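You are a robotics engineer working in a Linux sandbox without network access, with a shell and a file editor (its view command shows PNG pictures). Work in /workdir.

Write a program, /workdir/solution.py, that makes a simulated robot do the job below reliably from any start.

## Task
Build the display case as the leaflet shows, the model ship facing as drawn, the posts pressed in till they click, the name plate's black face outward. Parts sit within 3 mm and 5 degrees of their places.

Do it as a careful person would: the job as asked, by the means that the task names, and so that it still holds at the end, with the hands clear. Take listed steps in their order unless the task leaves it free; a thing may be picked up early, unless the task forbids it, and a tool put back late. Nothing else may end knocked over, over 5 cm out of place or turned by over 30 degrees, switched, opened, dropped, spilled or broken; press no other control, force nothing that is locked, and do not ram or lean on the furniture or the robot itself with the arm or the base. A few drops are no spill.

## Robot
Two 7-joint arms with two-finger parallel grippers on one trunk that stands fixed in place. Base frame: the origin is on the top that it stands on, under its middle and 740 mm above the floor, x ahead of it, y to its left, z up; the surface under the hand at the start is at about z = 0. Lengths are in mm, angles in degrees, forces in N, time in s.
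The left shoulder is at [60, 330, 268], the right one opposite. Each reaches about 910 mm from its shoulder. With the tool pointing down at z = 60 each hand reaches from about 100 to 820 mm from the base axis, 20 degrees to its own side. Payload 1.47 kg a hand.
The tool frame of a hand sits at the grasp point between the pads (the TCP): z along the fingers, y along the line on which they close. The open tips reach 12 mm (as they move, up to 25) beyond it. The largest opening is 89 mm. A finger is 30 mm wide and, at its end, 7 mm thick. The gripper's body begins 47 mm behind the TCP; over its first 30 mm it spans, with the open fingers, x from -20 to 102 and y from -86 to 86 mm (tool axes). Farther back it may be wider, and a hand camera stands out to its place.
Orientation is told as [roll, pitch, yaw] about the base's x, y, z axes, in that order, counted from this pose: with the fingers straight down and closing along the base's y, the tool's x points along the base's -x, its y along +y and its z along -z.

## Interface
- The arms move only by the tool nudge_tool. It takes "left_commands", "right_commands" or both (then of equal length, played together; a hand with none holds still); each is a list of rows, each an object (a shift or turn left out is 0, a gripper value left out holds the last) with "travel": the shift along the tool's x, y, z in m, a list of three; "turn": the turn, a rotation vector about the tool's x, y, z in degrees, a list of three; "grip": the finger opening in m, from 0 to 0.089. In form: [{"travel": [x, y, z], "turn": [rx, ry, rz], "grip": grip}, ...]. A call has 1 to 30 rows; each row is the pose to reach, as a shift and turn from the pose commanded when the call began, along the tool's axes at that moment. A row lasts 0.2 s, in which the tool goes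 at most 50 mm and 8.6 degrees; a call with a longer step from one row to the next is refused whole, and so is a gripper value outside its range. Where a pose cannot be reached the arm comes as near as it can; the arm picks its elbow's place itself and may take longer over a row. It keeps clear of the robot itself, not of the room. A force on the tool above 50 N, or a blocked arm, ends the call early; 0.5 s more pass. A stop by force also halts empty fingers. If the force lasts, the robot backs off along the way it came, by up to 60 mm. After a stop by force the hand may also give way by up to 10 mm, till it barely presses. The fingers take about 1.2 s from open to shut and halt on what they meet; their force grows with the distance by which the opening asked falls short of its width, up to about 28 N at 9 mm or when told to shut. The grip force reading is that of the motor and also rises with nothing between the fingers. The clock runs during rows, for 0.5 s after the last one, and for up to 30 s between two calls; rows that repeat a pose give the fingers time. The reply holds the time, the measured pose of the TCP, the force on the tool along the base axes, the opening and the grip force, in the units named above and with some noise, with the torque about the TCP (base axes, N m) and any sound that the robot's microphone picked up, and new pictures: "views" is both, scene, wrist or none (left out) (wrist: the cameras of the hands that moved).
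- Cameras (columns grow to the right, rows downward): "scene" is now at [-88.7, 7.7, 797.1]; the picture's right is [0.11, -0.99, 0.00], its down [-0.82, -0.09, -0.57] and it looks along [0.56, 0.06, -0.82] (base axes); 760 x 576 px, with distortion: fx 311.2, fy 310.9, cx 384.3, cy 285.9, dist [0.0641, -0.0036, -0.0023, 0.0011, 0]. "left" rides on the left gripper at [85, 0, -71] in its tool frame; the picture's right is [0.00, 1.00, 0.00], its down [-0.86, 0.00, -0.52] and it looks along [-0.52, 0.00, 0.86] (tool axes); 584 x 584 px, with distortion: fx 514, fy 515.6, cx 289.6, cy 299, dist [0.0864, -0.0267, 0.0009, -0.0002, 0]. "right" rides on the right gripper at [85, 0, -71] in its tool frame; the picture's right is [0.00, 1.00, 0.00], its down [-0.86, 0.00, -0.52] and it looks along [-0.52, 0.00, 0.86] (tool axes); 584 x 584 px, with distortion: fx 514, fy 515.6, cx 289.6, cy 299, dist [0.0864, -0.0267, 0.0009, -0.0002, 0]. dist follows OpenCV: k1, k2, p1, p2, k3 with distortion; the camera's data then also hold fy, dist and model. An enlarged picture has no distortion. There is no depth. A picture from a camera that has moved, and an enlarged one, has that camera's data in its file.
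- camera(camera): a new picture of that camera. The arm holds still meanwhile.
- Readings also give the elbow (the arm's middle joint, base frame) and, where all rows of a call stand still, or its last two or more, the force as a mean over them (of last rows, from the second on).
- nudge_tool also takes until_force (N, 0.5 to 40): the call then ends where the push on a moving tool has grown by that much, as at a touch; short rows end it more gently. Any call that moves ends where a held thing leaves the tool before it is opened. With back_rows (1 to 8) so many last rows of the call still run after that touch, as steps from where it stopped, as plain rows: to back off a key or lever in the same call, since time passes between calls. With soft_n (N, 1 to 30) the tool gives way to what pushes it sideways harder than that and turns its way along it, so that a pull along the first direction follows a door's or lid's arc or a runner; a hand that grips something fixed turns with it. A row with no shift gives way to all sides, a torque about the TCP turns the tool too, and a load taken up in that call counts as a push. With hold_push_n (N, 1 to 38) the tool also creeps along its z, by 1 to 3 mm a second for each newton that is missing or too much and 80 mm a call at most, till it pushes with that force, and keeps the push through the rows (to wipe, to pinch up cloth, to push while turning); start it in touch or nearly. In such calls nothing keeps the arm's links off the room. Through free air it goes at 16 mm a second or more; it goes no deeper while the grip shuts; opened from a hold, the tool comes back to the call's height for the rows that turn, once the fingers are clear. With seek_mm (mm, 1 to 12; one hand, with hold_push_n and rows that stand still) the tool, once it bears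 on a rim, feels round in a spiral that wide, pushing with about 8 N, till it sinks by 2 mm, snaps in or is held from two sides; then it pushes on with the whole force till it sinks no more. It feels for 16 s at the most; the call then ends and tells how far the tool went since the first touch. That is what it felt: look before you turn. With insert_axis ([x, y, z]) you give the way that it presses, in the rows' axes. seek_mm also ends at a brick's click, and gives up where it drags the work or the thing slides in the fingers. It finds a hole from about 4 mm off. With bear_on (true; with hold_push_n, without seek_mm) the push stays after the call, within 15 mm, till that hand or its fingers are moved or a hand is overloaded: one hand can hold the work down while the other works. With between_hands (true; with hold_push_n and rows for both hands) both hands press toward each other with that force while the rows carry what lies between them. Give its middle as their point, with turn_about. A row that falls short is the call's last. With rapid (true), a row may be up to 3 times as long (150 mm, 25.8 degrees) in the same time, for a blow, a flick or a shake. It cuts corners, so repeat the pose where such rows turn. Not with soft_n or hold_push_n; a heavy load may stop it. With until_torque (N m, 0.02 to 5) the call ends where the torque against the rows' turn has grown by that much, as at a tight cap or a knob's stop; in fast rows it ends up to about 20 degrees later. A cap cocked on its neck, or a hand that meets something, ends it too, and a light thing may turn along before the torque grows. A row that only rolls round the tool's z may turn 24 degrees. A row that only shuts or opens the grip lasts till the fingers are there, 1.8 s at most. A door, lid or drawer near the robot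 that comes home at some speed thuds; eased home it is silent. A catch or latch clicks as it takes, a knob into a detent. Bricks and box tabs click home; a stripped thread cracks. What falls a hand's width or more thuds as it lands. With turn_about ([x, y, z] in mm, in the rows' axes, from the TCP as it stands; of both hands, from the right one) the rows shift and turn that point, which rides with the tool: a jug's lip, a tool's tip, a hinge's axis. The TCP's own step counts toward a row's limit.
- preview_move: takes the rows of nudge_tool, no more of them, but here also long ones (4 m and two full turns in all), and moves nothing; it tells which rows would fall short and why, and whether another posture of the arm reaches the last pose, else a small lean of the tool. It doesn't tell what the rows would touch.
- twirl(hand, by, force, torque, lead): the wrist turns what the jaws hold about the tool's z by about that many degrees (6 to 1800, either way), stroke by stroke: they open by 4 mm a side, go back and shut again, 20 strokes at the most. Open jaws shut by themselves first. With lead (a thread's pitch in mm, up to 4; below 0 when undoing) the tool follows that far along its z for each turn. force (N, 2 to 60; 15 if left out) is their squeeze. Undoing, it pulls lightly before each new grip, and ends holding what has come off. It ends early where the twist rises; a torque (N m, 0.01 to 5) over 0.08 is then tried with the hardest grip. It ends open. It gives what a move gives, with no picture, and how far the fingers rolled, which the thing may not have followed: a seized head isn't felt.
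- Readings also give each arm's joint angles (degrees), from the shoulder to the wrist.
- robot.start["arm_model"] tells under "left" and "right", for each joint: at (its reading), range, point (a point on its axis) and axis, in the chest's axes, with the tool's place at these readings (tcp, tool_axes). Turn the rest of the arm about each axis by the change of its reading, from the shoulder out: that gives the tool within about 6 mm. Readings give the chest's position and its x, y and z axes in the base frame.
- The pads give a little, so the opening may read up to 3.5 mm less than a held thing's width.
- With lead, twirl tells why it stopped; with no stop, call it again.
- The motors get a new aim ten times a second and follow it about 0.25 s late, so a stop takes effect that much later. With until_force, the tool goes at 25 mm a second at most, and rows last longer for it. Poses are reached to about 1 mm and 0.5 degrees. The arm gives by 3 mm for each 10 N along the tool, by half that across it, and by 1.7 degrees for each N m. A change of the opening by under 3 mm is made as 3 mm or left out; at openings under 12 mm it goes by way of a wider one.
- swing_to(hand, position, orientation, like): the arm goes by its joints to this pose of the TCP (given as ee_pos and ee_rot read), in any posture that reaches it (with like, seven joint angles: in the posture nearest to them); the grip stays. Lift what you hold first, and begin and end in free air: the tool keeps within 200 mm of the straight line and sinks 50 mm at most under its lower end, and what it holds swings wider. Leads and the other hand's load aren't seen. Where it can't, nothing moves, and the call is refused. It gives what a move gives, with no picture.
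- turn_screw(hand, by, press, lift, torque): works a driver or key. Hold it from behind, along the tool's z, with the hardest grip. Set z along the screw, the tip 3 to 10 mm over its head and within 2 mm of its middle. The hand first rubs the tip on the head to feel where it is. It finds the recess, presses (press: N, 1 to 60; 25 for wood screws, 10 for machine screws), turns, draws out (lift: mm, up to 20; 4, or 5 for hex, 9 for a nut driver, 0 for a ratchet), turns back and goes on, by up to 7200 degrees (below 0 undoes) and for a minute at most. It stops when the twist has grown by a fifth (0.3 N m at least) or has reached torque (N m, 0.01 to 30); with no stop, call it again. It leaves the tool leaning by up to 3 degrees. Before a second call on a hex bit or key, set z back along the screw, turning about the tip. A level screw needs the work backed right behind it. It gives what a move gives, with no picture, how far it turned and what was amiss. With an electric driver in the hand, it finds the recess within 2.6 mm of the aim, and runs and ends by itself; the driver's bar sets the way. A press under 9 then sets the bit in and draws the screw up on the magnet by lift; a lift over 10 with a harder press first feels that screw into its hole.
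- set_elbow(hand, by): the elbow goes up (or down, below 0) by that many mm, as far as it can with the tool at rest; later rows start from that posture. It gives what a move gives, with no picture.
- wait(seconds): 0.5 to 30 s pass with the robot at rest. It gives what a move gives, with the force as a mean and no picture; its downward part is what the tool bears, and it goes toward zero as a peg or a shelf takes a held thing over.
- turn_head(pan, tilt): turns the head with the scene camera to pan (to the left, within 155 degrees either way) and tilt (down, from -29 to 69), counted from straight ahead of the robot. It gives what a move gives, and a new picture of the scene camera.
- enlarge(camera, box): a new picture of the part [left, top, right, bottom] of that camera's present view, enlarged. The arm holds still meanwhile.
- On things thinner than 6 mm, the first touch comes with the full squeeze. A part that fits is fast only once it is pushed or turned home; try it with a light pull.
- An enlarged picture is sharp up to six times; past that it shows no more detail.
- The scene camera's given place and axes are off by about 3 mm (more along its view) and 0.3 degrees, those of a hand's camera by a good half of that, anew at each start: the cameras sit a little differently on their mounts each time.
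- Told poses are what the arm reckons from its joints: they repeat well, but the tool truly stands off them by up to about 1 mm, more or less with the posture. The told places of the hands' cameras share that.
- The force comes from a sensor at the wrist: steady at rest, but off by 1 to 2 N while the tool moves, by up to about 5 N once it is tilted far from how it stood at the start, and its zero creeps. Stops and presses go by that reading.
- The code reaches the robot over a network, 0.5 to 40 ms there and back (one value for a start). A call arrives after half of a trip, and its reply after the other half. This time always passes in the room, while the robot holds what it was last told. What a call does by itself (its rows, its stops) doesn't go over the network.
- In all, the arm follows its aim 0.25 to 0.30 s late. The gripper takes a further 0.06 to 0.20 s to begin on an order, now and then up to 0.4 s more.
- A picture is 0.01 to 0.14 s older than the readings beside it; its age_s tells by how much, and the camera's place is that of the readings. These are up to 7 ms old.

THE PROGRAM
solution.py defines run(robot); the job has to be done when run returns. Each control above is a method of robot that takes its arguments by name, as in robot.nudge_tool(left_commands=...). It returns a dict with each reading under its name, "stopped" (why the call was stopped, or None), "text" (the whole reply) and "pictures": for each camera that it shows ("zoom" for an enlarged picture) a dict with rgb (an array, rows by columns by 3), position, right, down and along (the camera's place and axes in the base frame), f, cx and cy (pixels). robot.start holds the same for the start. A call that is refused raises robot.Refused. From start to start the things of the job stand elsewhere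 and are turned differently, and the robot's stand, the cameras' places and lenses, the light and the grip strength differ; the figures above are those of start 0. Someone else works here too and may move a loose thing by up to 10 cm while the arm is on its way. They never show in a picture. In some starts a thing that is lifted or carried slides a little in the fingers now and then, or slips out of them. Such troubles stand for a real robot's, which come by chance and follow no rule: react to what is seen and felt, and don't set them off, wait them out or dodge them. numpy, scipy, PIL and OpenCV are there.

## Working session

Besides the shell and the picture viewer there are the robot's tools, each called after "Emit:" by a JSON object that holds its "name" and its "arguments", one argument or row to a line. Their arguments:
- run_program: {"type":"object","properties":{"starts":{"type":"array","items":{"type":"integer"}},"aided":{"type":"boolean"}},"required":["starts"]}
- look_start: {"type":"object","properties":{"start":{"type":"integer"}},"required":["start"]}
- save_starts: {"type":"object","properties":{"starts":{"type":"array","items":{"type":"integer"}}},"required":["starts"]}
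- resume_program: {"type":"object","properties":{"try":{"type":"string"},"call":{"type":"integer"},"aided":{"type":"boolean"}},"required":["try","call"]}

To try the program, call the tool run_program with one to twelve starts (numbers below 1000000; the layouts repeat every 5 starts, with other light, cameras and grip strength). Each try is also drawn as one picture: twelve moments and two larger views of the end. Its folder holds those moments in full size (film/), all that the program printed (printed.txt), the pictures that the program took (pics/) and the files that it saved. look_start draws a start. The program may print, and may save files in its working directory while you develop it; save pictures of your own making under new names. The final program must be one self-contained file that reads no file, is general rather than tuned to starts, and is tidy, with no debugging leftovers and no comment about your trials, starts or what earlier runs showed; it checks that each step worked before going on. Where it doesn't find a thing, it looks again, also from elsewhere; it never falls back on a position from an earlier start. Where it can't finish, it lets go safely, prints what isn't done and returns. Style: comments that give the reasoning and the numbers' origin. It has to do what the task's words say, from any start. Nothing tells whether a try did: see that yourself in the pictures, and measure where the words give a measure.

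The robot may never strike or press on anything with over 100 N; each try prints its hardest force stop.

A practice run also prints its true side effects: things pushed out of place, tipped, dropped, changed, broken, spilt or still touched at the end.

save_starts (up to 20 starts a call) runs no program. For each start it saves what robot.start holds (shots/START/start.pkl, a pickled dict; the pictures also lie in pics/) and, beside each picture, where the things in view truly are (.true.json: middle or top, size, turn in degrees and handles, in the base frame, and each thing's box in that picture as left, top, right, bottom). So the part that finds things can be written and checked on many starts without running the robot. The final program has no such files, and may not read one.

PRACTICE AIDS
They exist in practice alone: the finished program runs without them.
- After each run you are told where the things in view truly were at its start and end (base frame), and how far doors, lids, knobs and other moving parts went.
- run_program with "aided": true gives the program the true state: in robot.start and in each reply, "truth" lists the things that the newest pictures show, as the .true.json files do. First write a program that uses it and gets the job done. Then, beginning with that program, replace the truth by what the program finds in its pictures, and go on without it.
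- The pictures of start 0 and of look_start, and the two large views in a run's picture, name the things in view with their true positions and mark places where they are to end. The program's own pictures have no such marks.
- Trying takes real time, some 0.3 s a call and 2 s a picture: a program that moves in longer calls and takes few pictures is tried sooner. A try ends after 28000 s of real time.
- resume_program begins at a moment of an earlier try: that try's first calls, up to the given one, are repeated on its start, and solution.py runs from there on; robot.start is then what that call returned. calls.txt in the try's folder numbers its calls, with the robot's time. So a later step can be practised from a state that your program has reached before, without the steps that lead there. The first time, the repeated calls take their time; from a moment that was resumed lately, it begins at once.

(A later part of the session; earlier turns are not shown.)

```bash
cd /workdir; cat dev/p5_job.py
```

```text
# ---------------------------------------------------------------- the job

SURE, DOUBTFUL, FAIR = 0.55, 0.42, 0.3      # support of a fit: beyond doubt, worth a wider search, the least that counts
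ASIDE = [(0, 0), (0, 1.2), (0, -1.2), (1.2, 0), (-1.2, 0), (0, 2.4), (0, -2.4)]     # a mouth leads in from 1.2 mm off
INSPECTED = ("ship", "lid", "name plate")       # these are checked by sight; posts click, and panes are felt
HIGH = 300.0                # at this height a part clears the case by 55 mm, whichever way it is held
PADS = pose((0, 0, 10))     # the middle of the pads' contact, about which a held part tips


def outlook(hand, point, height):
    """A pose at this height, turned like hand, that has the point in clear view.

    The camera sees from 2 degrees off the fingers' direction to 37, where the fingertips begin."""
    T = hand_down(0, 0, height, yaw_of(hand) + 180)
    eye, ray = apply(T, MOUNT[:3, 3]), T[:3, :3] @ turned((0, -22, 0)) @ UP
    return shifted(T, point - eye - ray * (point[2] - eye[2]) / ray[2])


class Builder:
    def __init__(self, robot):
        self.robot = robot
        self.arms = [Arm(robot, "left"), Arm(robot, "right")]
        self.arm = None         # the arm that is out over the table; the other one is parked
        self.plinth, self.post_tray, self.pane_tray, self.parts = make_kit()
        self.stands = [self.plinth, self.post_tray, self.pane_tray]

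    @property
    def held(self):
        return next((part for part in self.parts if self.arm and part.holder is self.arm), None)

    # -- finding things

    def loaded_shape(self, thing):
        """The thing's shape, hidden where the parts that stand in it are in the way."""
        load = [np.sort(apply(part.local, box), axis=0) + [[-1.5], [1.5]]
                for part in self.parts if part.holder is thing for box in part.solids]

        def shape(eye):
            edges, solids = thing.shape(eye)
            return edges, solids + load
        return shape

    def floor(self, point):
        """The height of what a loose part stands on there: a tray's floor or the table."""
        for tray in (self.post_tray, self.pane_tray):
            if tray.T is not None and (np.abs(apply(inv(tray.T), point)[:2]) < tray.top[:2]).all():
                return 5.0
        return 0.0

    def settle(self, thing, view, T, span=20.0):
        """The best fit of a standing thing within span mm of T, and its support."""
        shape = self.loaded_shape(thing)
        if thing.holder is None:
            T = at_height(T, self.floor(T[:3, 3]) if isinstance(thing, Part) else 0.0)
        poses = [T @ upright(0, 0, 0, turn) for turn in (-1.6, -0.8, 0, 0.8, 1.6)]
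        fits = [fit([view], rough, shape, (2, 2, thing.give, 0, 0, 1), (3, 2, 1.5), lens=(0, 0, view.doubt, 0, 0, 0))[:2]
                for rough in (T, *sweep(view, poses, shape, span * np.eye(3)[:2]))]
        return max(fits, key=lambda found: found[1] - 0.008 * gap(found[0], T)[0])     # in doubt, the nearer one

    def search(self, thing, view, middle, radius):
        """Fits of a standing thing within radius of middle, as (pose, support, worth), the best first."""
        half_x, half_y, x, z = thing.top
        foot = self.floor(middle) if isinstance(thing, Part) else 0.0
        found = []
        for rough in rectangles(view, half_x, half_y, foot + z, middle, radius):
            ways = []
            for turn in (0, 180):
                T, support = self.settle(thing, view, rough @ upright(0, 0, 0, turn) @ pose((-x, 0, 0)), span=5)
                as_before = thing.T is not None and gap(T, thing.T)[1] < 45
                ways.append((T, support, likeness(view, T, thing.marks or thing.shape)[0] + 0.08 * as_before))
            T, support, marks = max(ways, key=lambda way: way[1] + 2 * way[2])
            found.append((T, support, support + marks))
        return sorted(found, key=lambda f: -f[2]) or [(pose(middle), 0.0, 0.0)]

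    def scene(self, close_on=None, radius=0.0):
        """The scene camera's picture, or the part of it that shows radius mm round a point."""
        view = View(self.robot.camera(camera="scene")["pictures"]["scene"])
        if close_on is None:
            return view
        size = np.array(view.rgb.shape[1::-1])
        # A box of under 130 pixels would be enlarged beyond what is sharp.
        half = np.clip(radius * view.f[0] / np.linalg.norm(close_on - view.eye) * 1.2, 65, size.min() / 2)
        middle = np.clip(view.pixels(close_on), half, size - half)
        box = [int(edge) for edge in (*(middle - half), *(middle + half))]
        return View(self.robot.enlarge(camera="scene", box=box)["pictures"]["zoom"])

    def survey(self, thing, middle, radius):
        """Find a thing with the scene camera, turning the head if the present view fails."""
        if self.arm:
            self.park(self.arm)
        size = np.hypot(*thing.top[:2])
        toward = np.degrees(np.arctan2(middle[1], middle[0]))
        for pan in (None, toward, toward + 30, toward - 30):
            if pan is not None:
                self.robot.turn_head(pan=float(pan), tilt=55.0)
            # A wide search is only rough, so each place that comes near the best gets an enlarged picture.
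            wide = self.search(thing, self.scene(middle if radius < 300 else None, radius + size), middle, radius)
            close = [self.search(thing, self.scene(T[:3, 3], size + 40), T[:3, 3], 25)[0]
                     for T, _, worth in wide if worth > wide[0][2] - 0.3]
            T, support, _ = max(close, key=lambda found: found[2])
            if support > DOUBTFUL:
                thing.holder, thing.local = None, T
                return
        raise Mishap(f"the {thing.name} is nowhere to be seen")

    def look(self):
        """A picture of the working hand's camera; a held part's pose is brought up to date by it."""
        view, part = self.arm.look(), self.held
        if part:
            self.follow(part, view)
            view.blockers += [(part.T, np.array(low) - 2, np.array(high) + 2) for low, high in part.solids]
        return view

    def follow(self, part, view):
        """Fit the held part: it may have slid down between the pads, or tipped about them."""
        if part.shape is None:
            return
        pads = raised(self.arm.T @ PADS, 0)
        spins = np.arange(-12, 12.1, 1.5) if part.name == "lid" else [0]        # the lid's knob is round

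        def fitted(T, reaches):
            # One picture tells little along its line of sight; what settles that is that things slide downward.
            freedom = (0.35, 0.5, 1.5, 0.3, 0.8, 2 if len(spins) > 1 else 0.3)
            T, support, _ = fit([view], T, part.shape, freedom, reaches, inv(T) @ pads)
            return T, support - 0.003 * sum(gap(T, part.T))

        T, support = fitted(part.T, (6, 4, 2.5, 1.5, 1.5))
        for aside, tips in ((2, np.arange(-9, 9.1, 1.0)), (15, np.arange(-24, 24.1, 1.5))):
            if support < (SURE if aside == 2 else DOUBTFUL):
                poses = [pads @ offset((0, 0, 9, 0, tip, 0)) @ upright(0, 0, 0, spin) @ inv(pads) @ part.T
                         for tip in tips for spin in (spins if aside == 2 else [0])]
                rough = sweep(view, poses, part.shape, (aside * pads[:3, 0], 17 * UP), count=6)
                T, support = max((T, support), *(fitted(R, (3, 2, 1.5, 1.5)) for R in rough), key=lambda f: f[1])
        if support > FAIR:
            part.local = inv(self.arm.T) @ T

    def locate(self, thing, hand, at, height):
        """Look at the thing from above, with its point at in clear view, and take its pose from that.

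        Someone may have moved it by 100 mm; then it is sought, and looked at anew."""
        for _ in range(5):
            self.travel(outlook(hand, apply(thing.T, at), height), height)
            view = self.look()
            T, support = self.settle(thing, view, thing.T)
            if support < SURE:
                T, support = max((T, support), self.search(thing, view, thing.T[:3, 3], 125)[0][:2], key=lambda f: f[1])
            if support < FAIR:
                self.survey(thing, thing.T[:3, 3], 200)
                continue
            moved, angle = gap(T, thing.T)
            thing.local = T
            if moved < 15 and angle < 10:
                return view
        raise Mishap(f"the {thing.name} is not seen clearly")

    def still_there(self, thing, view):
        """Whether a closer picture, which shows only a part of the thing, agrees with its pose."""
        shape = self.loaded_shape(thing)
        T, support, _ = fit([view], thing.T, shape, (0.3, 0.3, 0.3, 0, 0, 0.1), (3, 2, 1.5), trust=1.0)
        if support > SURE and gap(T, thing.T)[0] < 1.0:
            thing.local = at_height(T, thing.T[2, 3])
            return True
        return fit([view], thing.T, shape, (0.8, 0.8, 0.8, 0, 0, 0.2), (6, 4, 2.5), trust=1.0)[1] > FAIR

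    def calibrate(self):
        """Find the hand camera's true mount, which is off by up to 4 mm.

        The hand turns over the plinth: an error of the mount turns with it, the plinth does not."""
        arm, plinth = self.arm, self.plinth
        for _ in range(3):
            ahead = arm.bearing(plinth.T) + 180
            hands = [hand_down(*plinth.T[:2, 3], 200, ahead + turn) for turn in (-110, 0, 110)]
            views = [self.locate(plinth, hand, (0, 0, 22), 200) for hand in hands]
            T, support, fix = fit(views, plinth.T, self.loaded_shape(plinth), (30, 30, 0.1, 0.05, 0.05, 20),
                                  (14, 8, 5, 3, 2, 1.5), lens=(2, 2, 2, 0.2, 0.2, 0.2))
            if support > SURE:
                plinth.local = upright(*T[:2, 3], 0, yaw_of(T))
                arm.mount, arm.calibrated = arm.mount @ fix, True
                return
        raise Mishap(f"the {arm.side} hand's views of the plinth do not agree")

    # -- moving about

    def travel(self, T, height):
        """Go to T: straight if it is near, else up to height, across, and down."""
        arm = self.arm
        out, over = raised(arm.aim, height), raised(T, height)
        if np.linalg.norm((out - over)[:2, 3]) > 10 or gap(out, over)[1] > 8:
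            arm.go(out)
            arm.go(over)
        arm.go(T)

    def park(self, arm):
        self.swing(arm, arm.parking)

    def swing(self, arm, T):
        """A swing may sag by 50 mm, so it starts where the hand and its load would still clear the case."""
        height = HIGH if lean_of(arm.aim) > 20 or (self.held and arm is self.arm) else 225
        if arm.z < height - 5:
            arm.line(at_height(arm.aim, height))
        if arm.swing(T):
            return
        # Where the direct way is refused, the way by the parking place is mostly open.
        if not arm.swing(arm.parking):
            arm.go(arm.parking)
        if not arm.swing(T):
            raise Mishap(f"the {arm.side} hand cannot get to {np.round(T[:3, 3])}")

    def plan(self, part):
        """The arm, the grasp and the seat: what is in easy reach, by the arm at work if it is near enough."""
        def cost(choice):
            arm, grasp, seat = choice
            ends = [part.T @ grasp, self.plinth.T @ seat @ grasp]
            poses = ends + [raised(T, part.clear) for T in ends]
            poses += [outlook(T, at, max(part.clear, 225)) for T, at in zip(ends, (part.T[:3, 3], self.plinth.T[:3, 3]))]
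            reach = max(np.linalg.norm((T[:3, 3] - arm.shoulder)[:2]) for T in ends)
            twist = sum(abs(wrap(yaw_of(T) - arm.bearing(T))) for T in ends)
            return 50 * max(12 - min(map(arm.ease, poses)), 0) + reach - 100 * (arm is self.arm) + twist / 10

        return min(((arm, grasp, seat) for arm in self.arms for grasp in part.grasps for seat in part.seats), key=cost)

    def take_turn(self, arm):
        if self.arm is not arm:
            if self.arm:
                self.park(self.arm)
            self.arm = arm
        if not arm.calibrated:
            self.calibrate()

    # -- the steps for one part

    def pick(self, part, grasp):
        arm, stand = self.arm, part.holder or part
        height = max(part.clear, 225)
        arm.grip(part.opening)
        self.swing(arm, outlook(part.T @ grasp, part.T[:3, 3], height))
        self.locate(stand, part.T @ grasp, (inv(stand.T) @ part.T)[:3, 3], height)
        self.travel(backed(part.T @ grasp, 45), part.clear)
        view = self.look()
        T = part.T
        if part.shape:
            if part.holder in (self.post_tray, self.pane_tray):
                view.blockers += [(stand.T, *rack) for rack in stand.shape(UP)[1]]
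            T, support = self.settle(part, view, T, span=5)
            if support < FAIR:
                raise Mishap(f"the {part.name} is not where it was")
        elif not self.still_there(stand, view):
            raise Mishap(f"the {stand.name} is not where it was")
        else:
            T = part.T
        if part.name == "name plate" and label_shows(view, T) < 0:
            part.local = part.local @ upright(0, 0, 0, 180)
            raise Mishap("the name plate's black face is on the other side")
        G = T @ grasp
        arm.line(backed(G, 40))
        if arm.touch(G, 8) and gap(arm.T, G)[0] > 3:
            raise Mishap(f"the fingers met something on the way to the {part.name}")
        self.close_on(part, arm, G, grasp, part.width)
        arm.line(shifted(arm.aim, 20 * UP), step=8)

    def close_on(self, part, arm, G, grasp, width):
        """Shut the hand, which has been sent to G for this grasp."""
        arm.grip(0)
        if abs(arm.width - width) > 2:
            raise Mishap(f"the fingers closed to {arm.width} mm, not on the {part.name}")
        if not self.held:
            part.rest = part.T
        # The pads centre the part and square it to them; only its place along them is as found.
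        off = inv(arm.T) @ G
        part.holder, part.local = arm, offset((off[0, 3], 0, off[2, 3], 0, turn_of(off)[1], 0)) @ inv(grasp)
        self.arm, arm.pinch = arm, arm.width

    def seated(self, part):
        """The hand's pose that has the held part in its seat; after each miss, a little to another side."""
        return self.plinth.T @ part.seat @ pose((*ASIDE[part.misses % len(ASIDE)], 0)) @ inv(part.local)

    def carry(self, part):
        """Bring the part to 4 mm over its seat's mouth."""
        arm = self.arm
        for _ in range(3):
            self.locate(self.plinth, self.seated(part), (0, 0, 22), max(part.clear, 225))
            # The leaning hand comes in along its fingers, under the lid's edge; 25 mm leave room for a slide.
            self.travel(backed(shifted(self.seated(part), UP * (part.depth + 4)), 25), part.clear)
            if self.still_there(self.plinth, self.look()):
                break
        arm.touch(shifted(self.seated(part), UP * (part.depth + 4)), 4)

    def insert(self, part):
        """Lower the part till it bears. One that lands on the mouth's bevel is led in by a firmer push."""
        arm, clicks = self.arm, self.arm.clicks
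        enough = 4.0 if part.name == "post" else 2.5        # a post bears on its catch 1 to 2.5 mm over its seat

        def short():
            return arm.z - self.seated(part)[2, 3]

        for force in (5, 8, 12) if part.shape else (5, 7):      # more would tip a pane, unseen, in the fingers
            if short() > enough:
                arm.touch(shifted(self.seated(part), -4 * UP), force, step=3)
        if short() > enough:
            self.look()     # it may only have slid in the fingers
        # A pane that went most of the way is in its grooves, and pressing on its top will tell the rest.
        if short() > (enough if part.shape else 35):
            part.misses += 1
            raise Mishap(f"the {part.name} stops {short():.0f} mm over its seat")
        part.down = abs(short()) < enough
        if part.name == "post":
            for force in (14, 18, 22):
                if arm.clicks == clicks:
                    arm.press(force)
            part.down = arm.clicks > clicks

    def release(self, part):
        arm = self.arm
        arm.grip(part.opening)
        part.holder, part.local, part.placed = self.plinth, part.seat, True
        arm.line(backed(arm.aim, 45), step=15)

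    def press_home(self, part):
        """Press on the part's top with the shut fingertips, which also tells its height."""
        arm, clicks = self.arm, self.arm.clicks
        top = 104 if part.name == "post" else 90
        T = hand_down(*apply(part.T, (0, 0, top + 25.1)), yaw_of(arm.aim) + 180)
        arm.go(at_height(arm.aim, T[2, 3] + 35))
        arm.grip(0)
        arm.go(shifted(T, 35 * UP))
        arm.touch(shifted(T, -4 * UP), 6)
        if part.name == "post":
            for force in (16, 22, 30):
                if arm.clicks == clicks:
                    arm.press(force)
        over = arm.z - T[2, 3]
        arm.line(shifted(arm.aim, 20 * UP), step=15)
        if abs(over) > 2.5:
            raise Mishap(f"the {part.name} does not go home")
        part.down = True

    def inspect(self, part):
        """See that a part sits in its seat (the task allows 3 mm and 5 degrees); if not, it is to be taken again."""
        for plinth_moved in (False, True):
            view = self.locate(self.plinth, self.arm.aim, (0, 0, 22), 225) if plinth_moved else self.look()
            T = self.settle(part, view, part.T, span=12)[0]
            T, support, _ = fit([view], T, part.shape, (2, 2, 1, 1, 1, 2), (3, 2, 1.5))
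            far, angle = gap(T, part.T)
            if support > FAIR and far < 2.5 and angle < 4:
                return
        part.placed = False
        raise Mishap(f"the {part.name} is not seen in its seat")

    def fit_in(self, part):
        if part.lost:
            Rescue(self, part).run()
        if not part.placed:
            if not self.held:
                arm, grasp, part.seat = self.plan(part)
                self.take_turn(arm)
                self.pick(part, grasp)
            self.carry(part)
            self.insert(part)
            self.release(part)
        if not part.down:
            self.press_home(part)
        if part.name in INSPECTED:
            self.inspect(part)

    def recover(self, part, again):
        """Get into a state from which the part can be tried again; again tells that this is not its first mishap."""
        arm = self.arm
        if self.held and abs(arm.width - arm.pinch) < 2:
            if arm.z < part.clear:
                arm.line(shifted(arm.aim, UP * min(part.depth + 5, part.clear - arm.z)), step=10)
            return
        if self.held:
            x, y, z = (inv(self.plinth.T @ part.seat) @ part.T)[:3, 3]
            if np.hypot(x, y) < 4 and z < part.depth - min(part.depth / 2, 15):     # it left the fingers within its seat
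                part.holder, part.local, part.placed = self.plinth, part.seat, True
                part.down = part.name in INSPECTED
            else:
                part.holder, part.local, part.lost = None, part.T, True
        elif again:
            part.holder, part.local, part.lost = None, part.T, True
            part.placed = part.down = False
        self.withdraw(arm, max(arm.width, part.opening))

    def withdraw(self, arm, opening):
        """Open the hand and draw it back along its fingers. Unless it is to work on from there, it is parked."""
        arm.grip(opening)
        with contextlib.suppress(Mishap):       # a part of the way will do
            arm.line(backed(arm.T, 60), step=15)
        if lean_of(arm.aim) > 20 or arm is not self.arm:
            self.park(arm)

    def give_up(self):
        """Set a held part down where it was taken from, and take the hands away."""
        part, arm = self.held, self.arm
        if part:
            T = part.rest @ inv(part.local)
            with contextlib.suppress(Mishap):
                self.swing(arm, at_height(T if lean_of(T) < 30 else raised(T, 0), HIGH))
            with contextlib.suppress(Mishap):
                arm.touch(at_height(arm.aim, 20), 5, step=10)
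            part.holder, part.local = None, part.T
            with contextlib.suppress(Mishap):
                self.withdraw(arm, min(arm.width + 20, 89))
        for arm in self.arms:
            with contextlib.suppress(Mishap):
                self.park(arm)

    def build(self):
        for arm in self.arms:
            arm.go(at_height(arm.aim, 340))     # over the leaflet, which is 265 mm high
            self.park(arm)
        for thing in self.stands:
            self.survey(thing, np.array([480.0, 0, 0]), 650)
        for part in self.parts:
            if part.T is None:
                self.survey(part, self.post_tray.T[:3, 3], 220)
        # Each hand that has work to do is calibrated while the plinth is bare; the first to work goes last.
        needed = [self.plan(part)[0] for part in self.parts]
        for arm in sorted(set(needed), key=needed.index, reverse=True):
            self.take_turn(arm)
        for part in self.parts:
            for tries in range(1, 11):
                try:
                    self.fit_in(part)
                    break
                except Mishap as mishap:
                    print(f"{part.name}: {mishap}")
                    if tries == 10 or isinstance(mishap, Hopeless):
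                        raise
                    self.recover(part, again=tries > 1)
        self.park(self.arm)
```

```bash
cd /workdir; cat dev/p1_geom.py dev/p2_arm.py
```

```text
import contextlib
import copy
import dataclasses
import functools
import itertools
import re

import cv2
import numpy as np
from scipy.spatial.transform import Rotation

UP = np.array([0.0, 0.0, 1.0])
TOOL_DOWN = np.diag([-1.0, 1.0, -1.0])      # the tool's axes at roll = pitch = yaw = 0


class Mishap(Exception):
    """A step went wrong; the message says how. It may be tried again."""


class Hopeless(Mishap):
    """A mishap that another try would not mend."""


# ---------------------------------------------------------------- poses (4 x 4 matrices, mm)

def pose(place=(0, 0, 0), axes=None):
    T = np.eye(4)
    T[:3, 3] = place
    if axes is not None:
        T[:3, :3] = axes
    return T


def turned(vector):
    """Axes turned by a rotation vector in degrees."""
    return Rotation.from_rotvec(np.asarray(vector, float), degrees=True).as_matrix()


def turn_of(axes):
    return Rotation.from_matrix(axes[:3, :3]).as_rotvec(degrees=True)


def upright(x, y, z, yaw):
    return pose((x, y, z), turned((0, 0, yaw)))


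def hand_down(x, y, z, yaw, lean=0.0):
    """Fingers down. At yaw 0 the camera is on the -x side; lean tips the wrist to that side."""
    return pose((x, y, z), turned((0, 0, yaw)) @ turned((0, -lean, 0)) @ TOOL_DOWN)


def offset(six):
    return pose(six[:3], turned(six[3:6]))


def shifted(T, by):
    return pose(T[:3, 3] + by, T[:3, :3])


def at_height(T, z):
    return shifted(T, UP * (z - T[2, 3]))


def backed(T, by):
    """The tool's pose drawn back along its fingers."""
    return T @ pose((0, 0, -by))


def raised(T, z):
    """The tool's pose with the fingers straight down, lifted to height z if it is lower."""
    return hand_down(*T[:2, 3], max(T[2, 3], z), yaw_of(T) + 180)


def apply(T, points):
    return np.asarray(points, float) @ T[:3, :3].T + T[:3, 3]


def inv(T):
    return pose(-T[:3, :3].T @ T[:3, 3], T[:3, :3].T)


def yaw_of(T):
    return np.degrees(np.arctan2(T[1, 0], T[0, 0]))


def lean_of(T):
    """The angle between the tool's fingers and straight down."""
    return np.degrees(np.arccos(np.clip(-T[2, 2], -1, 1)))


def wrap(angle, period=360.0):
    return (angle + period / 2) % period - period / 2


def gap(A, B):
    """Distance (mm) and angle (degrees) between two poses."""
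    return (np.linalg.norm(A[:3, 3] - B[:3, 3]),
            np.linalg.norm(turn_of(A[:3, :3].T @ B[:3, :3])))


# ---------------------------------------------------------------- boxes: (low, high) corners, in space with a pose before them

def boxed(half_x, half_y, low, high, x=0.0, y=0.0):
    return (x - half_x, y - half_y, low), (x + half_x, y + half_y, high)


def set_at(T, boxes, margin=0.0):
    return [(T, np.subtract(low, margin), np.add(high, margin)) for low, high in boxes]


def free_way(movers, standing, way, start=-150.0):
    """How far the movers, coming from start, get along the unit vector way before they meet a box.

    Two boxes overlap while they do so along all their axes and the cross products of these."""
    def spans(boxes):
        axes = np.array([T[:3, :3].T for T, _, _ in boxes])
        low, high = np.array([box[1:] for box in boxes], float).transpose(1, 0, 2)
        middles = np.einsum("ni,nij->nj", (low + high) / 2, axes) + [T[:3, 3] for T, _, _ in boxes]
        return middles, axes, axes * (high - low)[..., None] / 2

    (a, axes_a, half_a), (b, axes_b, half_b) = spans(movers), spans(standing)
    axes_a, axes_b = np.broadcast_arrays(axes_a[:, None], axes_b[None])
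    crossed = np.cross(axes_a[:, :, :, None], axes_b[:, :, None]).reshape(len(a), len(b), 9, 3)
    tests = np.concatenate([axes_a, axes_b, crossed], 2).swapaxes(2, 3)
    reach = np.abs(half_a[:, None] @ tests).sum(2) + np.abs(half_b[None] @ tests).sum(2) + 1e-5
    apart, speed = ((b[None] - a[:, None])[:, :, None] @ tests)[:, :, 0], way @ tests
    speed[np.abs(speed) < 1e-9] = 1e-9
    enter, leave = np.sort([(apart - reach) / speed, (apart + reach) / speed], 0)
    enter, leave = enter.max(-1), leave.min(-1)
    return enter[(enter < leave) & (leave > start)].min(initial=np.inf)


# ---------------------------------------------------------------- one arm

TOUCHED = "on the row's line"        # the reply's words for a call that until_force has ended
MOUNT = pose((85, 0, -70.7), turned((0, -31.13, 0)) @ turned((0, 0, 90)))     # a hand's camera, nominally


def fingertip(width):
    """How far the tips reach beyond the TCP at this opening: they swing forward as they close."""
    return np.interp(width, (25, 40, 62, 70, 89), (25.1, 24.3, 20.7, 18.7, 12.6))


def hand_boxes(width, opening):
    """Boxes round all that a hand takes up while it closes from opening to width, as the cameras show it."""
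    tip, stroke = fingertip(width), (opening - width) / 2
    fingers = [boxed(half_x, (thick + stroke) / 2, -75, tip - back, y=side * (width + thick + stroke) / 2)
               for side in (-1, 1) for half_x, thick, back in ((15, 7, 0), (10, 13, 5), (12, 28, 33), (12, 42, 52))]
    links = boxed(10, width / 2, -47, tip - 33)
    body = [boxed(20, 58, -80, -47), boxed(32, 58, -130, -80), boxed(10, 20, -112, -80, x=-38), boxed(45, 45, -280, -130)]
    camera = [boxed(17, 21, -100, -62, x=86), boxed(25, 5, -115, -85, x=52)]
    return [*fingers, links, *body, *camera]


class Arm:
    def __init__(self, robot, side):
        self.robot, self.side = robot, side
        self.sign = 1 if side == "left" else -1
        model = robot.start["arm_model"][side]
        chest = pose(robot.start["chest position"], np.array(robot.start["chest axes"]).T)
        self.zero = np.array(model["at"])
        self.range = np.array(model["range"])
        self.points = apply(chest, model["point"])
        self.axes = np.array(model["axis"]) @ chest[:3, :3].T
        tool = Rotation.from_matrix(np.array(model["tool_axes"]).T).as_matrix()
        self.tool0 = chest @ pose(model["tcp"], tool)
        self.shoulder = self.points[0]
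        self.parking = hand_down(450, self.sign * 420, 330, 180)    # clear of the other arm and of the scene camera's view
        self.mount = MOUNT
        self.calibrated = False
        self.clicks = 0
        self.pinch = 0.0        # the opening when the fingers last closed on a part
        self.read(robot.start)
        self.forget_aim()

    def read(self, reply):
        s = self.side
        axes = Rotation.from_euler("xyz", reply[s + "_ee_rot"], degrees=True).as_matrix()
        self.T = pose(reply[s + "_ee_pos"], axes @ TOOL_DOWN)
        self.force = np.array(reply[s + "_contact_force"])
        self.torque = np.array(reply[s + "_torque"])
        self.width = reply[s + "_grip_width"]
        self.joints = np.array(reply[s + "_joint angles"])
        self.clicks += bool(re.search(r"heard:.*(snap|click)", reply.get("text", "")))

    @property
    def z(self):
        return self.T[2, 3]

    # -- kinematics

    def forward(self, joints):
        """The tool's pose and its Jacobian (mm and degrees per degree) at these joint angles."""
        M, points, axes = np.eye(4), [], []
        for point, axis, by in zip(self.points, self.axes, joints - self.zero):
            points.append(apply(M, point))
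            axes.append(M[:3, :3] @ axis)
            R = turned(axis * by)
            M = M @ pose(point - R @ point, R)
        T, axes = M @ self.tool0, np.array(axes)
        return T, np.hstack([np.radians(np.cross(axes, T[:3, 3] - points)), axes]).T

    def posture(self, T):
        """Joint angles for T with the elbow on top, or None out of reach.

        A high elbow keeps the links over everything on the table and away from the walls. The
        shoulder's housing juts out inward at 270 mm, the height of the leaflet's top corners;
        with joint 1 at 18 degrees or more it is turned away from them."""
        bearing = self.bearing(T)
        inward = -self.sign * bearing
        first = max(inward, min(18.0, inward + 30))
        roll = wrap(yaw_of(T) - bearing)
        q = np.array([first, 0, inward - first, 110, 0, 70, self.sign * roll])
        for _ in range(40):
            now, J = self.forward(q)
            miss = np.r_[T[:3, 3] - now[:3, 3], turn_of(T[:3, :3] @ now[:3, :3].T)]
            if np.abs(miss).max() < 0.2:
                q[6] = wrap(q[6])
                return q
            J = J[:, 1:]
            step = np.linalg.solve(J.T @ J + 0.01 * np.eye(6), J.T @ miss)
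            q[1:] += step * min(1.0, 25 / np.abs(step).max())
        return None

    def ease(self, T):
        """Degrees that the tightest joint has to spare at T; below 0 where T is out of reach."""
        q = self.posture(T)
        if q is None:
            return -1.0
        spare = np.minimum(q - self.range[:, 0], self.range[:, 1] - q)
        spare[3] = min(spare[3], q[3] - 28)     # the arm is stretched out at 23 degrees
        spare[1] = min(spare[1], 3 * (q[1] + 49))       # leaning back, the upper arm leaves the table's space
        if q[0] > 30:                           # reaching across, a low upper arm nears the leaflet's corner
            spare[1] = min(spare[1], 58 - q[1])
        return spare.min()

    def bearing(self, T):
        """The direction from the shoulder to T, seen from above."""
        out = T[:3, 3] - self.shoulder
        return np.degrees(np.arctan2(out[1], out[0]))

    # -- motion

    def rows(self, poses, grip=None, **options):
        """Play these poses of the tool (base frame) as the rows of one call; tells why it stopped."""
        steps = [inv(self.aim) @ T for T in poses]
        rows = [{"travel": (S[:3, 3] / 1000).tolist(), "turn": turn_of(S).tolist()} for S in steps]
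        if grip is not None:
            for row in rows:
                row["grip"] = grip / 1000
        try:
            reply = self.robot.nudge_tool(**{self.side + "_commands": rows}, **options)
        except self.robot.Refused as refusal:
            raise Mishap(refusal) from None
        self.read(reply)
        self.follow_aim(poses[-1], reply["stopped"], "hold_push_n" in options)
        return reply["stopped"]

    def forget_aim(self):
        self.aim, self.doubt = self.T, np.diag([1.0] * 3 + [0.2] * 3) ** 2

    def follow_aim(self, asked, stopped, pushed):
        """Keep track of the commanded pose, from which rows count but which no reading tells.

        The tool stands up to 0.5 mm and 0.25 degrees off it, and 0.25 degrees make 1.3 mm on a
        way of 300 mm. So a Kalman filter averages the readings after moves through free air."""
        way = asked[:3, 3] - self.aim[:3, 3]
        length = np.linalg.norm(way)
        far, angle = gap(self.T, asked)
        touched = stopped and TOUCHED in stopped and length > 0
        if not touched and not pushed and (stopped or far > 8 or angle > 3):
            return self.forget_aim()
        lever = np.eye(6)
        lever[:3, 3:] = np.radians(np.cross(np.eye(3), way)).T
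        self.doubt = lever @ self.doubt @ lever.T + np.diag([0.03] * 3 + [0.004] * 3) ** 2
        self.aim = asked
        miss = np.r_[self.T[:3, 3] - asked[:3, 3], turn_of(self.T[:3, :3] @ asked[:3, :3].T)]
        if pushed:
            self.aim = shifted(asked, miss[:3])
            self.doubt[:3, :3] += np.eye(3) * 3.0 ** 2
        elif touched:
            self.aim = shifted(asked, way * (way @ miss[:3]) / length ** 2)
            self.doubt[:3, :3] += np.outer(way, way) / length ** 2
        elif length > 3 and np.linalg.norm(self.force) < 2.0:
            gain = self.doubt @ np.linalg.inv(self.doubt + np.diag([0.35] * 3 + [0.35] * 3) ** 2)
            fix = gain @ miss
            self.aim = pose(asked[:3, 3] + fix[:3], turned(fix[3:]) @ asked[:3, :3])
            self.doubt = self.doubt - gain @ self.doubt

    def along_line(self, T, shares):
        D = inv(self.aim) @ T
        return [self.aim @ pose(D[:3, 3] * s, turned(turn_of(D) * s)) for s in shares]

    def rows_needed(self, T, step):
        far, angle = gap(self.aim, T)
        return int(np.ceil(max(far / step, angle / 8, 1e-6)))       # a row may turn 8.6 degrees

    def line(self, T, step=40.0):
        """One straight move that starts and ends gently, so that a held part is not flung.

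        A push leaves the commanded pose up to 10 mm deeper than the tool, so the move after it
        ends short and takes a second go."""
        for _ in range(2):
            n = self.rows_needed(T, step)
            speeds = np.r_[0.35, 0.7, np.ones(n - 1), 0.6, 0.25] if n > 1 else np.ones(1)
            stopped = self.rows(self.along_line(T, np.cumsum(speeds) / speeds.sum()))
            if stopped:
                raise Mishap(stopped)
            if gap(self.T, T)[0] < 4:
                return
        raise Mishap(f"the {self.side} hand fell short of {np.round(T[:3, 3])}")

    def touch(self, T, force, step=5.0):
        """Go slowly toward T till the tool meets that force (N); tells whether it did."""
        n = min(self.rows_needed(T, step), 30)
        stopped = self.rows(self.along_line(T, np.arange(1, n + 1) / n), until_force=force)
        if stopped and TOUCHED not in stopped:
            raise Mishap(stopped)
        if not stopped and gap(self.T, T)[0] > 12:
            raise Mishap(f"the {self.side} hand fell short of {np.round(T[:3, 3])}")
        return bool(stopped)

    def press(self, force):
        self.rows([self.aim] * 4, hold_push_n=force)

    def grip(self, width):
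        self.rows([self.aim], width)

    def go(self, T, step=40.0):
        """A straight move of any length; the wrist turns the way that joint 7 has room for."""
        start, q = self.aim, self.posture(T)
        if q is None:
            raise Mishap(f"the {self.side} hand cannot reach {np.round(T[:3, 3])}")
        if max(gap(start, T)) < 0.1:
            return
        about = self.sign * (q[6] - self.joints[6]) + wrap(self.bearing(T) - self.bearing(start))
        spin = about + wrap(yaw_of(T) - yaw_of(start) - about)
        lean = turn_of(start[:3, :3].T @ turned((0, 0, -spin)) @ T[:3, :3])
        way = T[:3, 3] - start[:3, 3]
        legs = int(np.ceil(max(np.linalg.norm(way) / step / 22, abs(spin) / 150, 1e-6)))    # 30 rows a call
        for s in np.arange(1, legs + 1) / legs:
            axes = turned((0, 0, spin * s)) @ start[:3, :3] @ turned(lean * s)
            self.line(pose(start[:3, 3] + way * s, axes), step)

    def swing(self, T):
        """Go to T by the joints, which also sets a drifted elbow right again; tells whether the arm did."""
        q = self.posture(T)
        if q is None:
            return False
        angles = Rotation.from_matrix(T[:3, :3] @ TOOL_DOWN).as_euler("xyz", degrees=True)
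        try:
            reply = self.robot.swing_to(hand=self.side, position=T[:3, 3].tolist(),
                                        orientation=angles.tolist(), like=q.tolist())
        except self.robot.Refused:
            return False
        self.read(reply)
        self.forget_aim()
        if reply["stopped"]:
            raise Mishap(reply["stopped"])
        return True

    def look(self):
        """A picture of the hand's camera, once the arm has settled.

        The camera's told place lies up to 1 mm beside where the TCP's reading puts it. Moves go by
        the latter, so the place is taken from it; the camera's axes are the finer ones."""
        self.read(self.robot.wait(seconds=0.8))
        view = View(self.robot.camera(camera=self.side)["pictures"][self.side])
        self.T = pose(self.T[:3, 3], view.T[:3, :3] @ MOUNT[:3, :3].T)
        view.T, view.doubt = self.T @ self.mount, 0.0 if self.calibrated else 3.0
        view.blockers = fingers(self.T, self.width)
        return view
```

```bash
cd /workdir; cat dev/p3_see.py
```

```text
# ---------------------------------------------------------------- fitting edges to pictures

class View:
    """A picture with its camera."""

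    def __init__(self, picture):
        axes = np.array([picture["right"], picture["down"], picture["along"]], float).T
        self.T = pose(picture["position"], Rotation.from_matrix(axes).as_matrix())
        self.f = np.array([picture["f"], picture.get("fy") or picture["f"]])
        self.centre = np.array([picture["cx"], picture["cy"]])
        self.dist = picture.get("dist")
        self.doubt = 5.0        # mm by which the camera may stand off its told place, along its view
        self.blockers = []      # boxes in the base frame that hide what lies behind
        self.rgb = cv2.GaussianBlur(np.asarray(picture["rgb"], np.float32), (0, 0), 0.6)

    @property
    def eye(self):
        return self.T[:3, 3]

    def pixels(self, points, T=None):
        p = apply(inv(self.T if T is None else T), points)
        depth = np.maximum(p[..., 2], 1.0)
        x, y = np.clip(p[..., 0] / depth, -2, 2), np.clip(p[..., 1] / depth, -2, 2)
        if self.dist is not None:
            k1, k2, p1, p2 = self.dist[:4]
            r = x * x + y * y
            s = 1 + k1 * r + k2 * r * r
            x, y = (x * s + 2 * p1 * x * y + p2 * (r + 2 * x * x),
                    y * s + p1 * (r + 2 * y * y) + 2 * p2 * x * y)
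        return np.stack([x, y], -1) * self.f + self.centre

    def shows(self, points, margin=4, blockers=()):
        """Which points lie in the picture, with nothing known in front of them."""
        uv = self.pixels(points)
        seen = ((uv >= margin) & (uv <= np.array(self.rgb.shape[1::-1]) - 1 - margin)).all(-1)
        rays = np.reshape(points - self.eye, (-1, 3)).T
        for T, *corners in [*self.blockers, *blockers]:
            a, b = (np.array(corners) - (self.eye - T[:3, 3]) @ T[:3, :3])[..., None] / (T[:3, :3].T @ rays + 1e-9)
            enter, leave = np.minimum(a, b).max(0), np.maximum(a, b).min(0)
            seen &= ~((enter < leave) & (enter < 1) & (leave > 0)).reshape(seen.shape)
        return seen

    def slopes(self, blur):
        """The picture's edges as vectors of twice their angle, so that light-dark equals dark-light."""
        level = cv2.GaussianBlur(np.log(self.rgb + 20), (0, 0), blur)
        dx, dy = (cv2.Sobel(level, -1, *d) / 8 for d in ((1, 0), (0, 1)))
        return np.dstack([(dx * dx - dy * dy).mean(2), (2 * dx * dy).mean(2)])

    def flow(self):
        """The slopes, with strong and faint edges counting nearly alike."""
        flow = self.slopes(0.7)
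        size = np.linalg.norm(flow, axis=2, keepdims=True) + 1e-12
        return flow / size * np.sqrt(size) / (np.sqrt(size) + 3 * FAINT)

    def tinted(self):
        """The view without its brightness and with its tints six times as strong.

        Shadows and the racks' edges fade from it, and a clear pane stands out."""
        view = copy.copy(self)
        view.__dict__.pop("flow", None)
        level = cv2.GaussianBlur(np.log(self.rgb + 20), (0, 0), 1.0)
        view.rgb = 500 * np.exp(6 * (level - level.mean(2, keepdims=True)))
        return view

    def sample(self, uv, picture=None):
        grid = np.asarray(uv, np.float32).reshape(len(uv), -1, 2)
        values = cv2.remap(self.rgb if picture is None else picture, grid[..., 0], grid[..., 1], cv2.INTER_LINEAR,
                           borderMode=cv2.BORDER_REPLICATE)
        return values.reshape(np.shape(uv)[:-1] + (-1,))

    def colour(self, points):
        """Median colour at those of the points that show; None if hardly any do."""
        points = np.asarray(points, float)
        seen = self.shows(points)
        if seen.mean() < 0.3:
            return None
        return np.median(self.sample(self.pixels(points[seen])), axis=0)


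def ring(points):
    return [(np.array(a, float), np.array(b, float)) for a, b in zip(points, [*points[1:], points[0]])]


def frame_edges(x, y, half_x, half_y, z):
    return ring([(x + sx * half_x, y + sy * half_y, z) for sx, sy in ((-1, -1), (1, -1), (1, 1), (-1, 1))])


def box_edges(low, high, eye, outline_only=False):
    """The edges of a box that face the eye (given in the box's frame)."""
    bounds, edges = np.array([low, high], float), []
    facing = np.array([eye < bounds[0], eye > bounds[1]])
    for k, i, j in ((0, 1, 2), (1, 2, 0), (2, 0, 1)):
        for si in (0, 1):
            for sj in (0, 1):
                faces = int(facing[si, i]) + int(facing[sj, j])
                if faces == 1 or (faces == 2 and not outline_only):
                    ends = bounds.copy()
                    ends[:, i], ends[:, j] = bounds[si, i], bounds[sj, j]
                    edges.append((ends[0], ends[1]))
    return edges


def edge_points(view, T, shape, spacing=5.0):
    """Points along the shape's visible edges, some pixels apart, with the edges' directions.

    An edge gets 16 points at most, or a few long ones that lie on a wrong line would outvote the
    short ones that show it."""
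    edges, solids = shape(apply(inv(T), view.eye))
    edges = np.reshape(edges, (-1, 2, 3))
    lengths = np.linalg.norm(np.diff(view.pixels(apply(T, edges)), axis=1), axis=(1, 2))
    counts = np.minimum(lengths / spacing, 16).astype(int)
    a, b = np.repeat(edges, counts, axis=0).swapaxes(0, 1)
    points = a + (b - a) * np.array([(i + 1) / (n + 1) for n in counts for i in range(n)])[:, None]
    along = (b - a) / np.linalg.norm(b - a, axis=1, keepdims=True)
    # A solid is shrunk by 0.4 mm, or it would hide its own edges.
    own = [(T, np.array(low) + 0.4, np.array(high) - 0.4) for low, high in solids]
    seen = view.shows(apply(T, points), blockers=own)
    return points[seen], along[seen]


def projected(view, T, points, along):
    """The points' pixels, with the picture's directions along and across their edges."""
    uv = view.pixels(apply(T, points))
    tangent = view.pixels(apply(T, points + 0.5 * along)) - uv
    tangent /= np.linalg.norm(tangent, axis=1, keepdims=True) + 1e-9
    return uv, tangent, tangent[:, ::-1] * (1, -1)


def edge_match(view, T, points, along, reach):
    """For each model point the best picture edge across it: pixel, normal and strength."""
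    uv, tangent, normal = projected(view, T, points, along)
    steps = np.arange(-np.ceil(reach) - 1.5, np.ceil(reach) + 1.6, 0.5)
    grid = (uv[:, None, None] + steps[None, :, None, None] * normal[:, None, None]
            + np.arange(-2, 3)[None, None, :, None] * tangent[:, None, None])
    profile = view.sample(grid).mean(2)
    # Relative to the brightness an edge is equally strong in any light; 20 tames grain in the dark.
    profile /= profile.mean(1, keepdims=True) + 20
    slope = np.sqrt(((profile[:, 3:] - profile[:, :-3]) ** 2).mean(-1)) / 1.5
    steps = (steps[3:] + steps[:-3]) / 2
    peak = (slope[:, 1:-1] >= slope[:, :-2]) & (slope[:, 1:-1] > slope[:, 2:])
    worth = peak * np.sqrt(slope[:, 1:-1]) * np.exp(-0.5 * (steps[1:-1] / reach) ** 2)
    k, i = worth.argmax(1) + 1, np.arange(len(uv))
    left, top, right = slope[i, k - 1], slope[i, k], slope[i, k + 1]
    across = steps[k] + 0.25 * (right - left) / np.maximum(2 * top - left - right, 1e-6) * peak.any(1)
    return uv + across[:, None] * normal, normal, top * peak.any(1)


FAINT = 0.012       # least slope of an edge (share of the brightness per pixel); grain stays under it


def fit(views, T, shape, freedom, reaches=(5, 3, 2, 1.5), pivot=np.eye(4), lens=(0,) * 6, trust=0.0):
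    """Shift and turn T till the shape's edges lie on those in the pictures.

    freedom and lens are the expected sizes of the six corrections to the thing (in the frame
    pivot, which is given in the thing's) and to the camera's mount; reaches are the pixels to
    search in each round. Gives the pose, its support from 0 to 1, and the mount's correction.
    trust is the support that counts for a way of shifting of which the pictures show nothing."""
    sigma = np.array([*freedom, *lens], float)
    free, x = np.flatnonzero(sigma), np.zeros(12)

    def placed(x):
        return T @ pivot @ offset(x[:6]) @ inv(pivot)

    def misses(x):
        return np.concatenate([
            ((view.pixels(apply(placed(x), points), view.T @ offset(x[6:])) - uv) * normal).sum(1)
            for view, points, uv, normal, _ in matches])

    for reach in reaches:
        matches = []
        for view in views:
            moved = copy.copy(view)
            moved.T = view.T @ offset(x[6:])
            points, along = edge_points(moved, placed(x), shape)
            if len(points):
                matches.append((view, points, *edge_match(moved, placed(x), points, along, reach)))
        if sum(len(m[1]) for m in matches) < 12:
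            return T, trust, np.eye(4)
        strength = np.concatenate([m[4] for m in matches])
        miss = misses(x)
        J = np.array([(misses(x + 0.01 * np.eye(12)[k]) - miss) / 0.01 for k in free]).T
        step = np.zeros(len(free))
        for scale in np.array([1.0, 0.6, 0.35, 0.25, 0.25]) * reach:
            # Neighbouring points err alike, so each counts as if good to 1.5 px only.
            weight = np.minimum(strength / (4 * FAINT), 1) / (1 + ((miss + J @ step) / scale) ** 2) / 1.5 ** 2
            step = -np.linalg.solve(J.T @ (J * weight[:, None]) + np.diag(sigma[free] ** -2.0),
                                    J.T @ (weight * miss) + x[free] / sigma[free] ** 2)
        x[free] += step
    # The support is the share of points borne out, taken for the way of shifting that has least:
    # a thing that was pushed lengthwise still has its long edges in place.
    near = max(0.9, 0.25 * views[0].f[0] / np.linalg.norm(placed(x)[:3, 3] - views[0].eye))    # pixels, or 0.25 mm
    borne = (np.abs(miss + J @ step) < near) * np.clip((strength - FAINT) / (2 * FAINT), 0, 1)
    ways = J[:, :2] / (np.linalg.norm(J[:, :2], axis=1, keepdims=True) + 1e-9)
    shares = np.linalg.solve(ways.T @ ways + 2 * np.eye(2), ways.T @ (ways * borne[:, None]) + 2 * trust * np.eye(2))
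    return placed(x), np.linalg.eigvals(shares).real.min(), offset(x[6:])


def likeness(view, T, shape, shifts=np.zeros((1, 3))):
    """For each shift of T, how well (0 to 1) the picture's edges run along the shape's."""
    points, along = edge_points(view, T, shape, spacing=4.0)
    if not len(points):
        return np.zeros(len(shifts))
    nx, ny = projected(view, T, points, along)[2].T
    flow = view.sample(view.pixels(apply(T, points) + shifts[:, None]), view.flow)
    return np.maximum(flow[..., 0] * (nx * nx - ny * ny) + flow[..., 1] * 2 * nx * ny, 0).mean(1)


def sweep(view, poses, shape, ways, count=4):
    """The likeliest places of the shape: any of the poses, shifted by up to both ways (vectors, mm) to and fro."""
    step = 1.5 * np.linalg.norm(poses[0][:3, 3] - view.eye) / view.f[0]      # an edge is some 3 pixels wide
    shares = [np.linspace(-1, 1, 2 * int(np.ceil(np.linalg.norm(way) / step)) + 1) for way in ways]
    shifts = np.stack(np.meshgrid(*shares), -1).reshape(-1, 2) @ np.array(ways, float)
    scores = np.array([likeness(view, T, shape, shifts) for T in poses])
    best = []
    for _ in range(count):
        i, j = np.unravel_index(scores.argmax(), scores.shape)
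        best.append(shifted(poses[i], shifts[j]))
        scores[:, np.linalg.norm(shifts - shifts[j], axis=1) < 2.5 * step] = -1
    return best


def rectangles(view, half_x, half_y, z, middle, radius, count=4):
    """Likely poses (foot at height 0) of a level rectangle at height z, within radius of middle.

    The picture is redrawn as seen from above; for each turn the edges along the four sides of
    the rectangle are summed at all places at once."""
    span = radius + np.hypot(half_x, half_y)
    cell = max(span / 250, min(half_y / 8, 2.0))
    n = int(span / cell)
    steps = np.arange(-n, n + 1) * cell
    x, y = np.meshgrid(steps, steps)
    points = np.stack([x + middle[0], y + middle[1], np.full_like(x, z)], -1)
    shown = cv2.erode(view.shows(points).astype(np.float32), np.ones((3, 3)))
    plan = cv2.GaussianBlur(np.log(view.sample(view.pixels(points)) + 20), (0, 0), 0.8)
    found = []
    for yaw in np.arange(0, 90, 2.5):
        M = cv2.getRotationMatrix2D((n, n), float(yaw), 1)
        known, level = (cv2.warpAffine(a, M, x.shape) for a in (shown, plan))
        dx, dy = (np.sqrt(cv2.transform(cv2.Sobel(level, -1, *d) ** 2, np.ones((1, 3)) / 3)) / 8
                  for d in ((1, 0), (0, 1)))
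        # Edges count up to a slope of 0.05 a cell, so that a long faint one outweighs a short bright one.
        across_x = cv2.dilate(np.clip((dx - dy) / 0.05, 0, 1) * known, np.ones((1, 3)))
        across_y = cv2.dilate(np.clip((dy - dx) / 0.05, 0, 1) * known, np.ones((3, 1)))
        for a, b, quarter in ((half_x, half_y, 0), (half_y, half_x, 90)):
            a, b = round(a / cell), round(b / cell)

            def round_the_sides(of_x, of_y):
                of_x, of_y = cv2.blur(of_x, (1, 2 * b + 1)), cv2.blur(of_y, (2 * a + 1, 1))
                return (np.roll(of_x, a, 1) + np.roll(of_x, -a, 1) + np.roll(of_y, b, 0) + np.roll(of_y, -b, 0))

            score = round_the_sides(across_x, across_y) / (round_the_sides(known, known) + 1)
            score[np.hypot(x, y) > radius] = 0
            for _ in range(2):
                i, j = np.unravel_index(score.argmax(), score.shape)
                place = turned((0, 0, yaw))[:2, :2] @ (steps[j], steps[i]) + middle[:2]
                found.append((score[i, j], upright(*place, 0, yaw + quarter)))
                score[max(i - b // 2, 0):i + b // 2, max(j - b // 2, 0):j + b // 2] = 0
    best = []
    for score, T in sorted(found, key=lambda f: -f[0]):
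        if score > 0 and len(best) < count and all(
                gap(T, B)[0] > 5 * cell or abs(wrap(yaw_of(T) - yaw_of(B), 180)) > 9 for B in best):
            best.append(T)
    return best


def strange_edges(view, slopes, known):
    """The slopes as unit vectors, at 0.4 of that where they run along an edge of a known (pose, shape)."""
    flow = cv2.GaussianBlur(slopes, (0, 0), 1.0)
    flow /= np.linalg.norm(flow, axis=2, keepdims=True) + 2 * FAINT ** 2
    expected = np.zeros_like(flow)
    for T, shape in known:
        for a, b in shape(apply(inv(T), view.eye))[0]:
            uv = view.pixels(apply(T, np.linspace(a, b, 6)))
            angle = 2 * np.arctan2(*(uv[-1] - uv[0])[::-1])
            cv2.polylines(expected, [np.int32(uv.round())], False, (-np.cos(angle), -np.sin(angle)), 5)
    return cv2.GaussianBlur(flow * (1 - 0.6 * np.maximum((flow * expected).sum(2, keepdims=True), 0)), (0, 0), 1.3)


def edge_field(views, flows, points):
    """For each point in space a matrix M: d M d tells how well the pictures show an edge of direction d there."""
    def outer(a, b):
        return np.float32(a[..., :, None] * b[..., None, :]).reshape(*a.shape[:-1], 9)

    field, seen = 0, 1.0
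    for view, flow in zip(views, flows):
        ray = points - view.eye
        down = np.cross(ray, view.T[:3, 0])
        right = np.cross(down, ray)
        down, right = (way / np.linalg.norm(way, axis=-1, keepdims=True) for way in (down, right))
        shown = view.shows(points)[..., None]
        flow = view.sample(view.pixels(points), flow) * shown
        field = field + flow[..., :1] * (outer(down, down) - outer(right, right)) - 2 * flow[..., 1:] * outer(right, down)
        seen = seen + shown
    return np.float32(field / seen)


def hunt(views, flows, shape, middle, attitudes, around, radius=105.0, count=120):
    """Likely poses of a shape that lies in one of the attitudes, with its middle within radius of around.

    Space is cut into cells of 3 mm. For each attitude the field is summed along the shape's edges,
    at all places at once that have its lowest point up to 27 mm over the table."""
    cell, levels, pad = 3.0, 10, 30
    n = int(radius / cell)
    steps = np.arange(-n - pad, n + pad + 1) * cell
    z, x, y = np.meshgrid(np.arange(levels + 2 * pad) * cell, steps + around[0], steps + around[1], indexing="ij")
    grid = np.stack([x, y, z], -1)
    field = np.array([edge_field(views, flows, layer) for layer in grid])
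    best = np.zeros((levels + pad, 2 * n + 1, 2 * n + 1), np.float32)
    which = np.zeros(best.shape, int)
    for k, R in enumerate(attitudes):
        cells = {}      # by the direction of the edge that runs through them
        for view in views:
            for a, b in (np.array(shape(R.T @ (view.eye - around) + middle)[0]) - middle) @ R.T / cell:
                length = np.linalg.norm(b - a)
                shares = np.linspace(0, 1, 2 * int(np.clip(length / 2, 1, 10)) + 1)[1::2, None]
                way = tuple((np.outer(b - a, b - a).ravel() / length ** 2).round(2))
                cells.setdefault(way, set()).update(map(tuple, np.int32((a + (b - a) * shares).round()).tolist()))
        heights = [h for group in cells.values() for _, _, h in group]
        low, score = -min(heights), 0
        for way, group in cells.items():
            along = np.tensordot(field[:levels + low + max(heights)], np.float32(way), 1)
            total = sum(along[low + h:, pad + i:, pad + j:][:levels, :2 * n + 1, :2 * n + 1] for i, j, h in group)
            # A geometric mean, so that edges of all directions must be there, not just a long line.
            score = score + np.log(np.maximum(total / len(group), 0) + 0.02) * len(group) ** 0.5
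        score = np.exp(score / sum(len(group) ** 0.5 for group in cells.values()))
        which[low:low + levels][score > best[low:low + levels]] = k
        best[low:low + levels] = np.maximum(best[low:low + levels], score)
    best *= 1 - 0.3 * np.hypot(*np.meshgrid(steps[pad:-pad], steps[pad:-pad])) / radius     # in doubt, the nearer one
    found = []
    for _ in range(count):
        h, i, j = np.unravel_index(best.argmax(), best.shape)
        found.append(pose(grid[h, pad + i, pad + j], attitudes[which[h, i, j]]) @ pose(-middle))
        best[max(h - 2, 0):h + 3, max(i - 2, 0):i + 3, max(j - 2, 0):j + 3] = 0
    return found


def hone(views, T, shape, middle, spread):
    """A fit that is free in all six ways, from a pose that may be off by spread (mm and degrees).

    fit alone would take a neighbouring edge for the right one. So random poses are tried first,
    in rounds that narrow down, on pictures that get sharper."""
    random = np.random.default_rng(0)
    for scale in 0.7 ** np.arange(6):
        tries = random.normal(size=(400, 6)) * spread * scale
        axes = T[:3, :3] @ turned(tries[:, 3:])
        score = np.zeros(len(tries))
        for view in views:
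            points, along = edge_points(view, T, shape)
            if len(points):
                nx, ny = projected(view, T, points, along)[2].T
                uv = view.pixels((points - middle) @ axes.swapaxes(1, 2) + apply(T, middle) + tries[:, None, :3])
                flow = view.sample(uv, cv2.GaussianBlur(view.flow, (0, 0), 2.5 * scale))
                score += (flow[..., 0] * (nx * nx - ny * ny) + flow[..., 1] * 2 * nx * ny).sum(1)
        step = tries[np.argsort(-score)[:4]].mean(0)
        T = pose(apply(T, middle) + step[:3], T[:3, :3] @ turned(step[3:])) @ pose(-middle)
    return fit(views, T, shape, (2, 2, 2, 3, 3, 3), (3, 2, 1.5), inv(T) @ pose(apply(T, middle)))[:2]


def glassiness(views, T, shape, middle):
    """The share of the outline where tinted views are as much bluer within as a clear pane makes them.

    That is by about 0.3; a green tray on the table differs by 1.6."""
    steps = [0.0]
    for view in views:
        points, along = edge_points(view, T, shape)
        if len(points):
            uv, _, normal = projected(view, T, points, along)
            inward = 2.5 * normal * np.sign(((view.pixels(apply(T, middle)) - uv) * normal).sum(1, keepdims=True))
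            steps += list(np.log(view.sample(uv + inward) / view.sample(uv - inward)) @ (-1, 0, 1))
    return np.mean(np.abs(np.array(steps) - 0.45) < 0.35)
```

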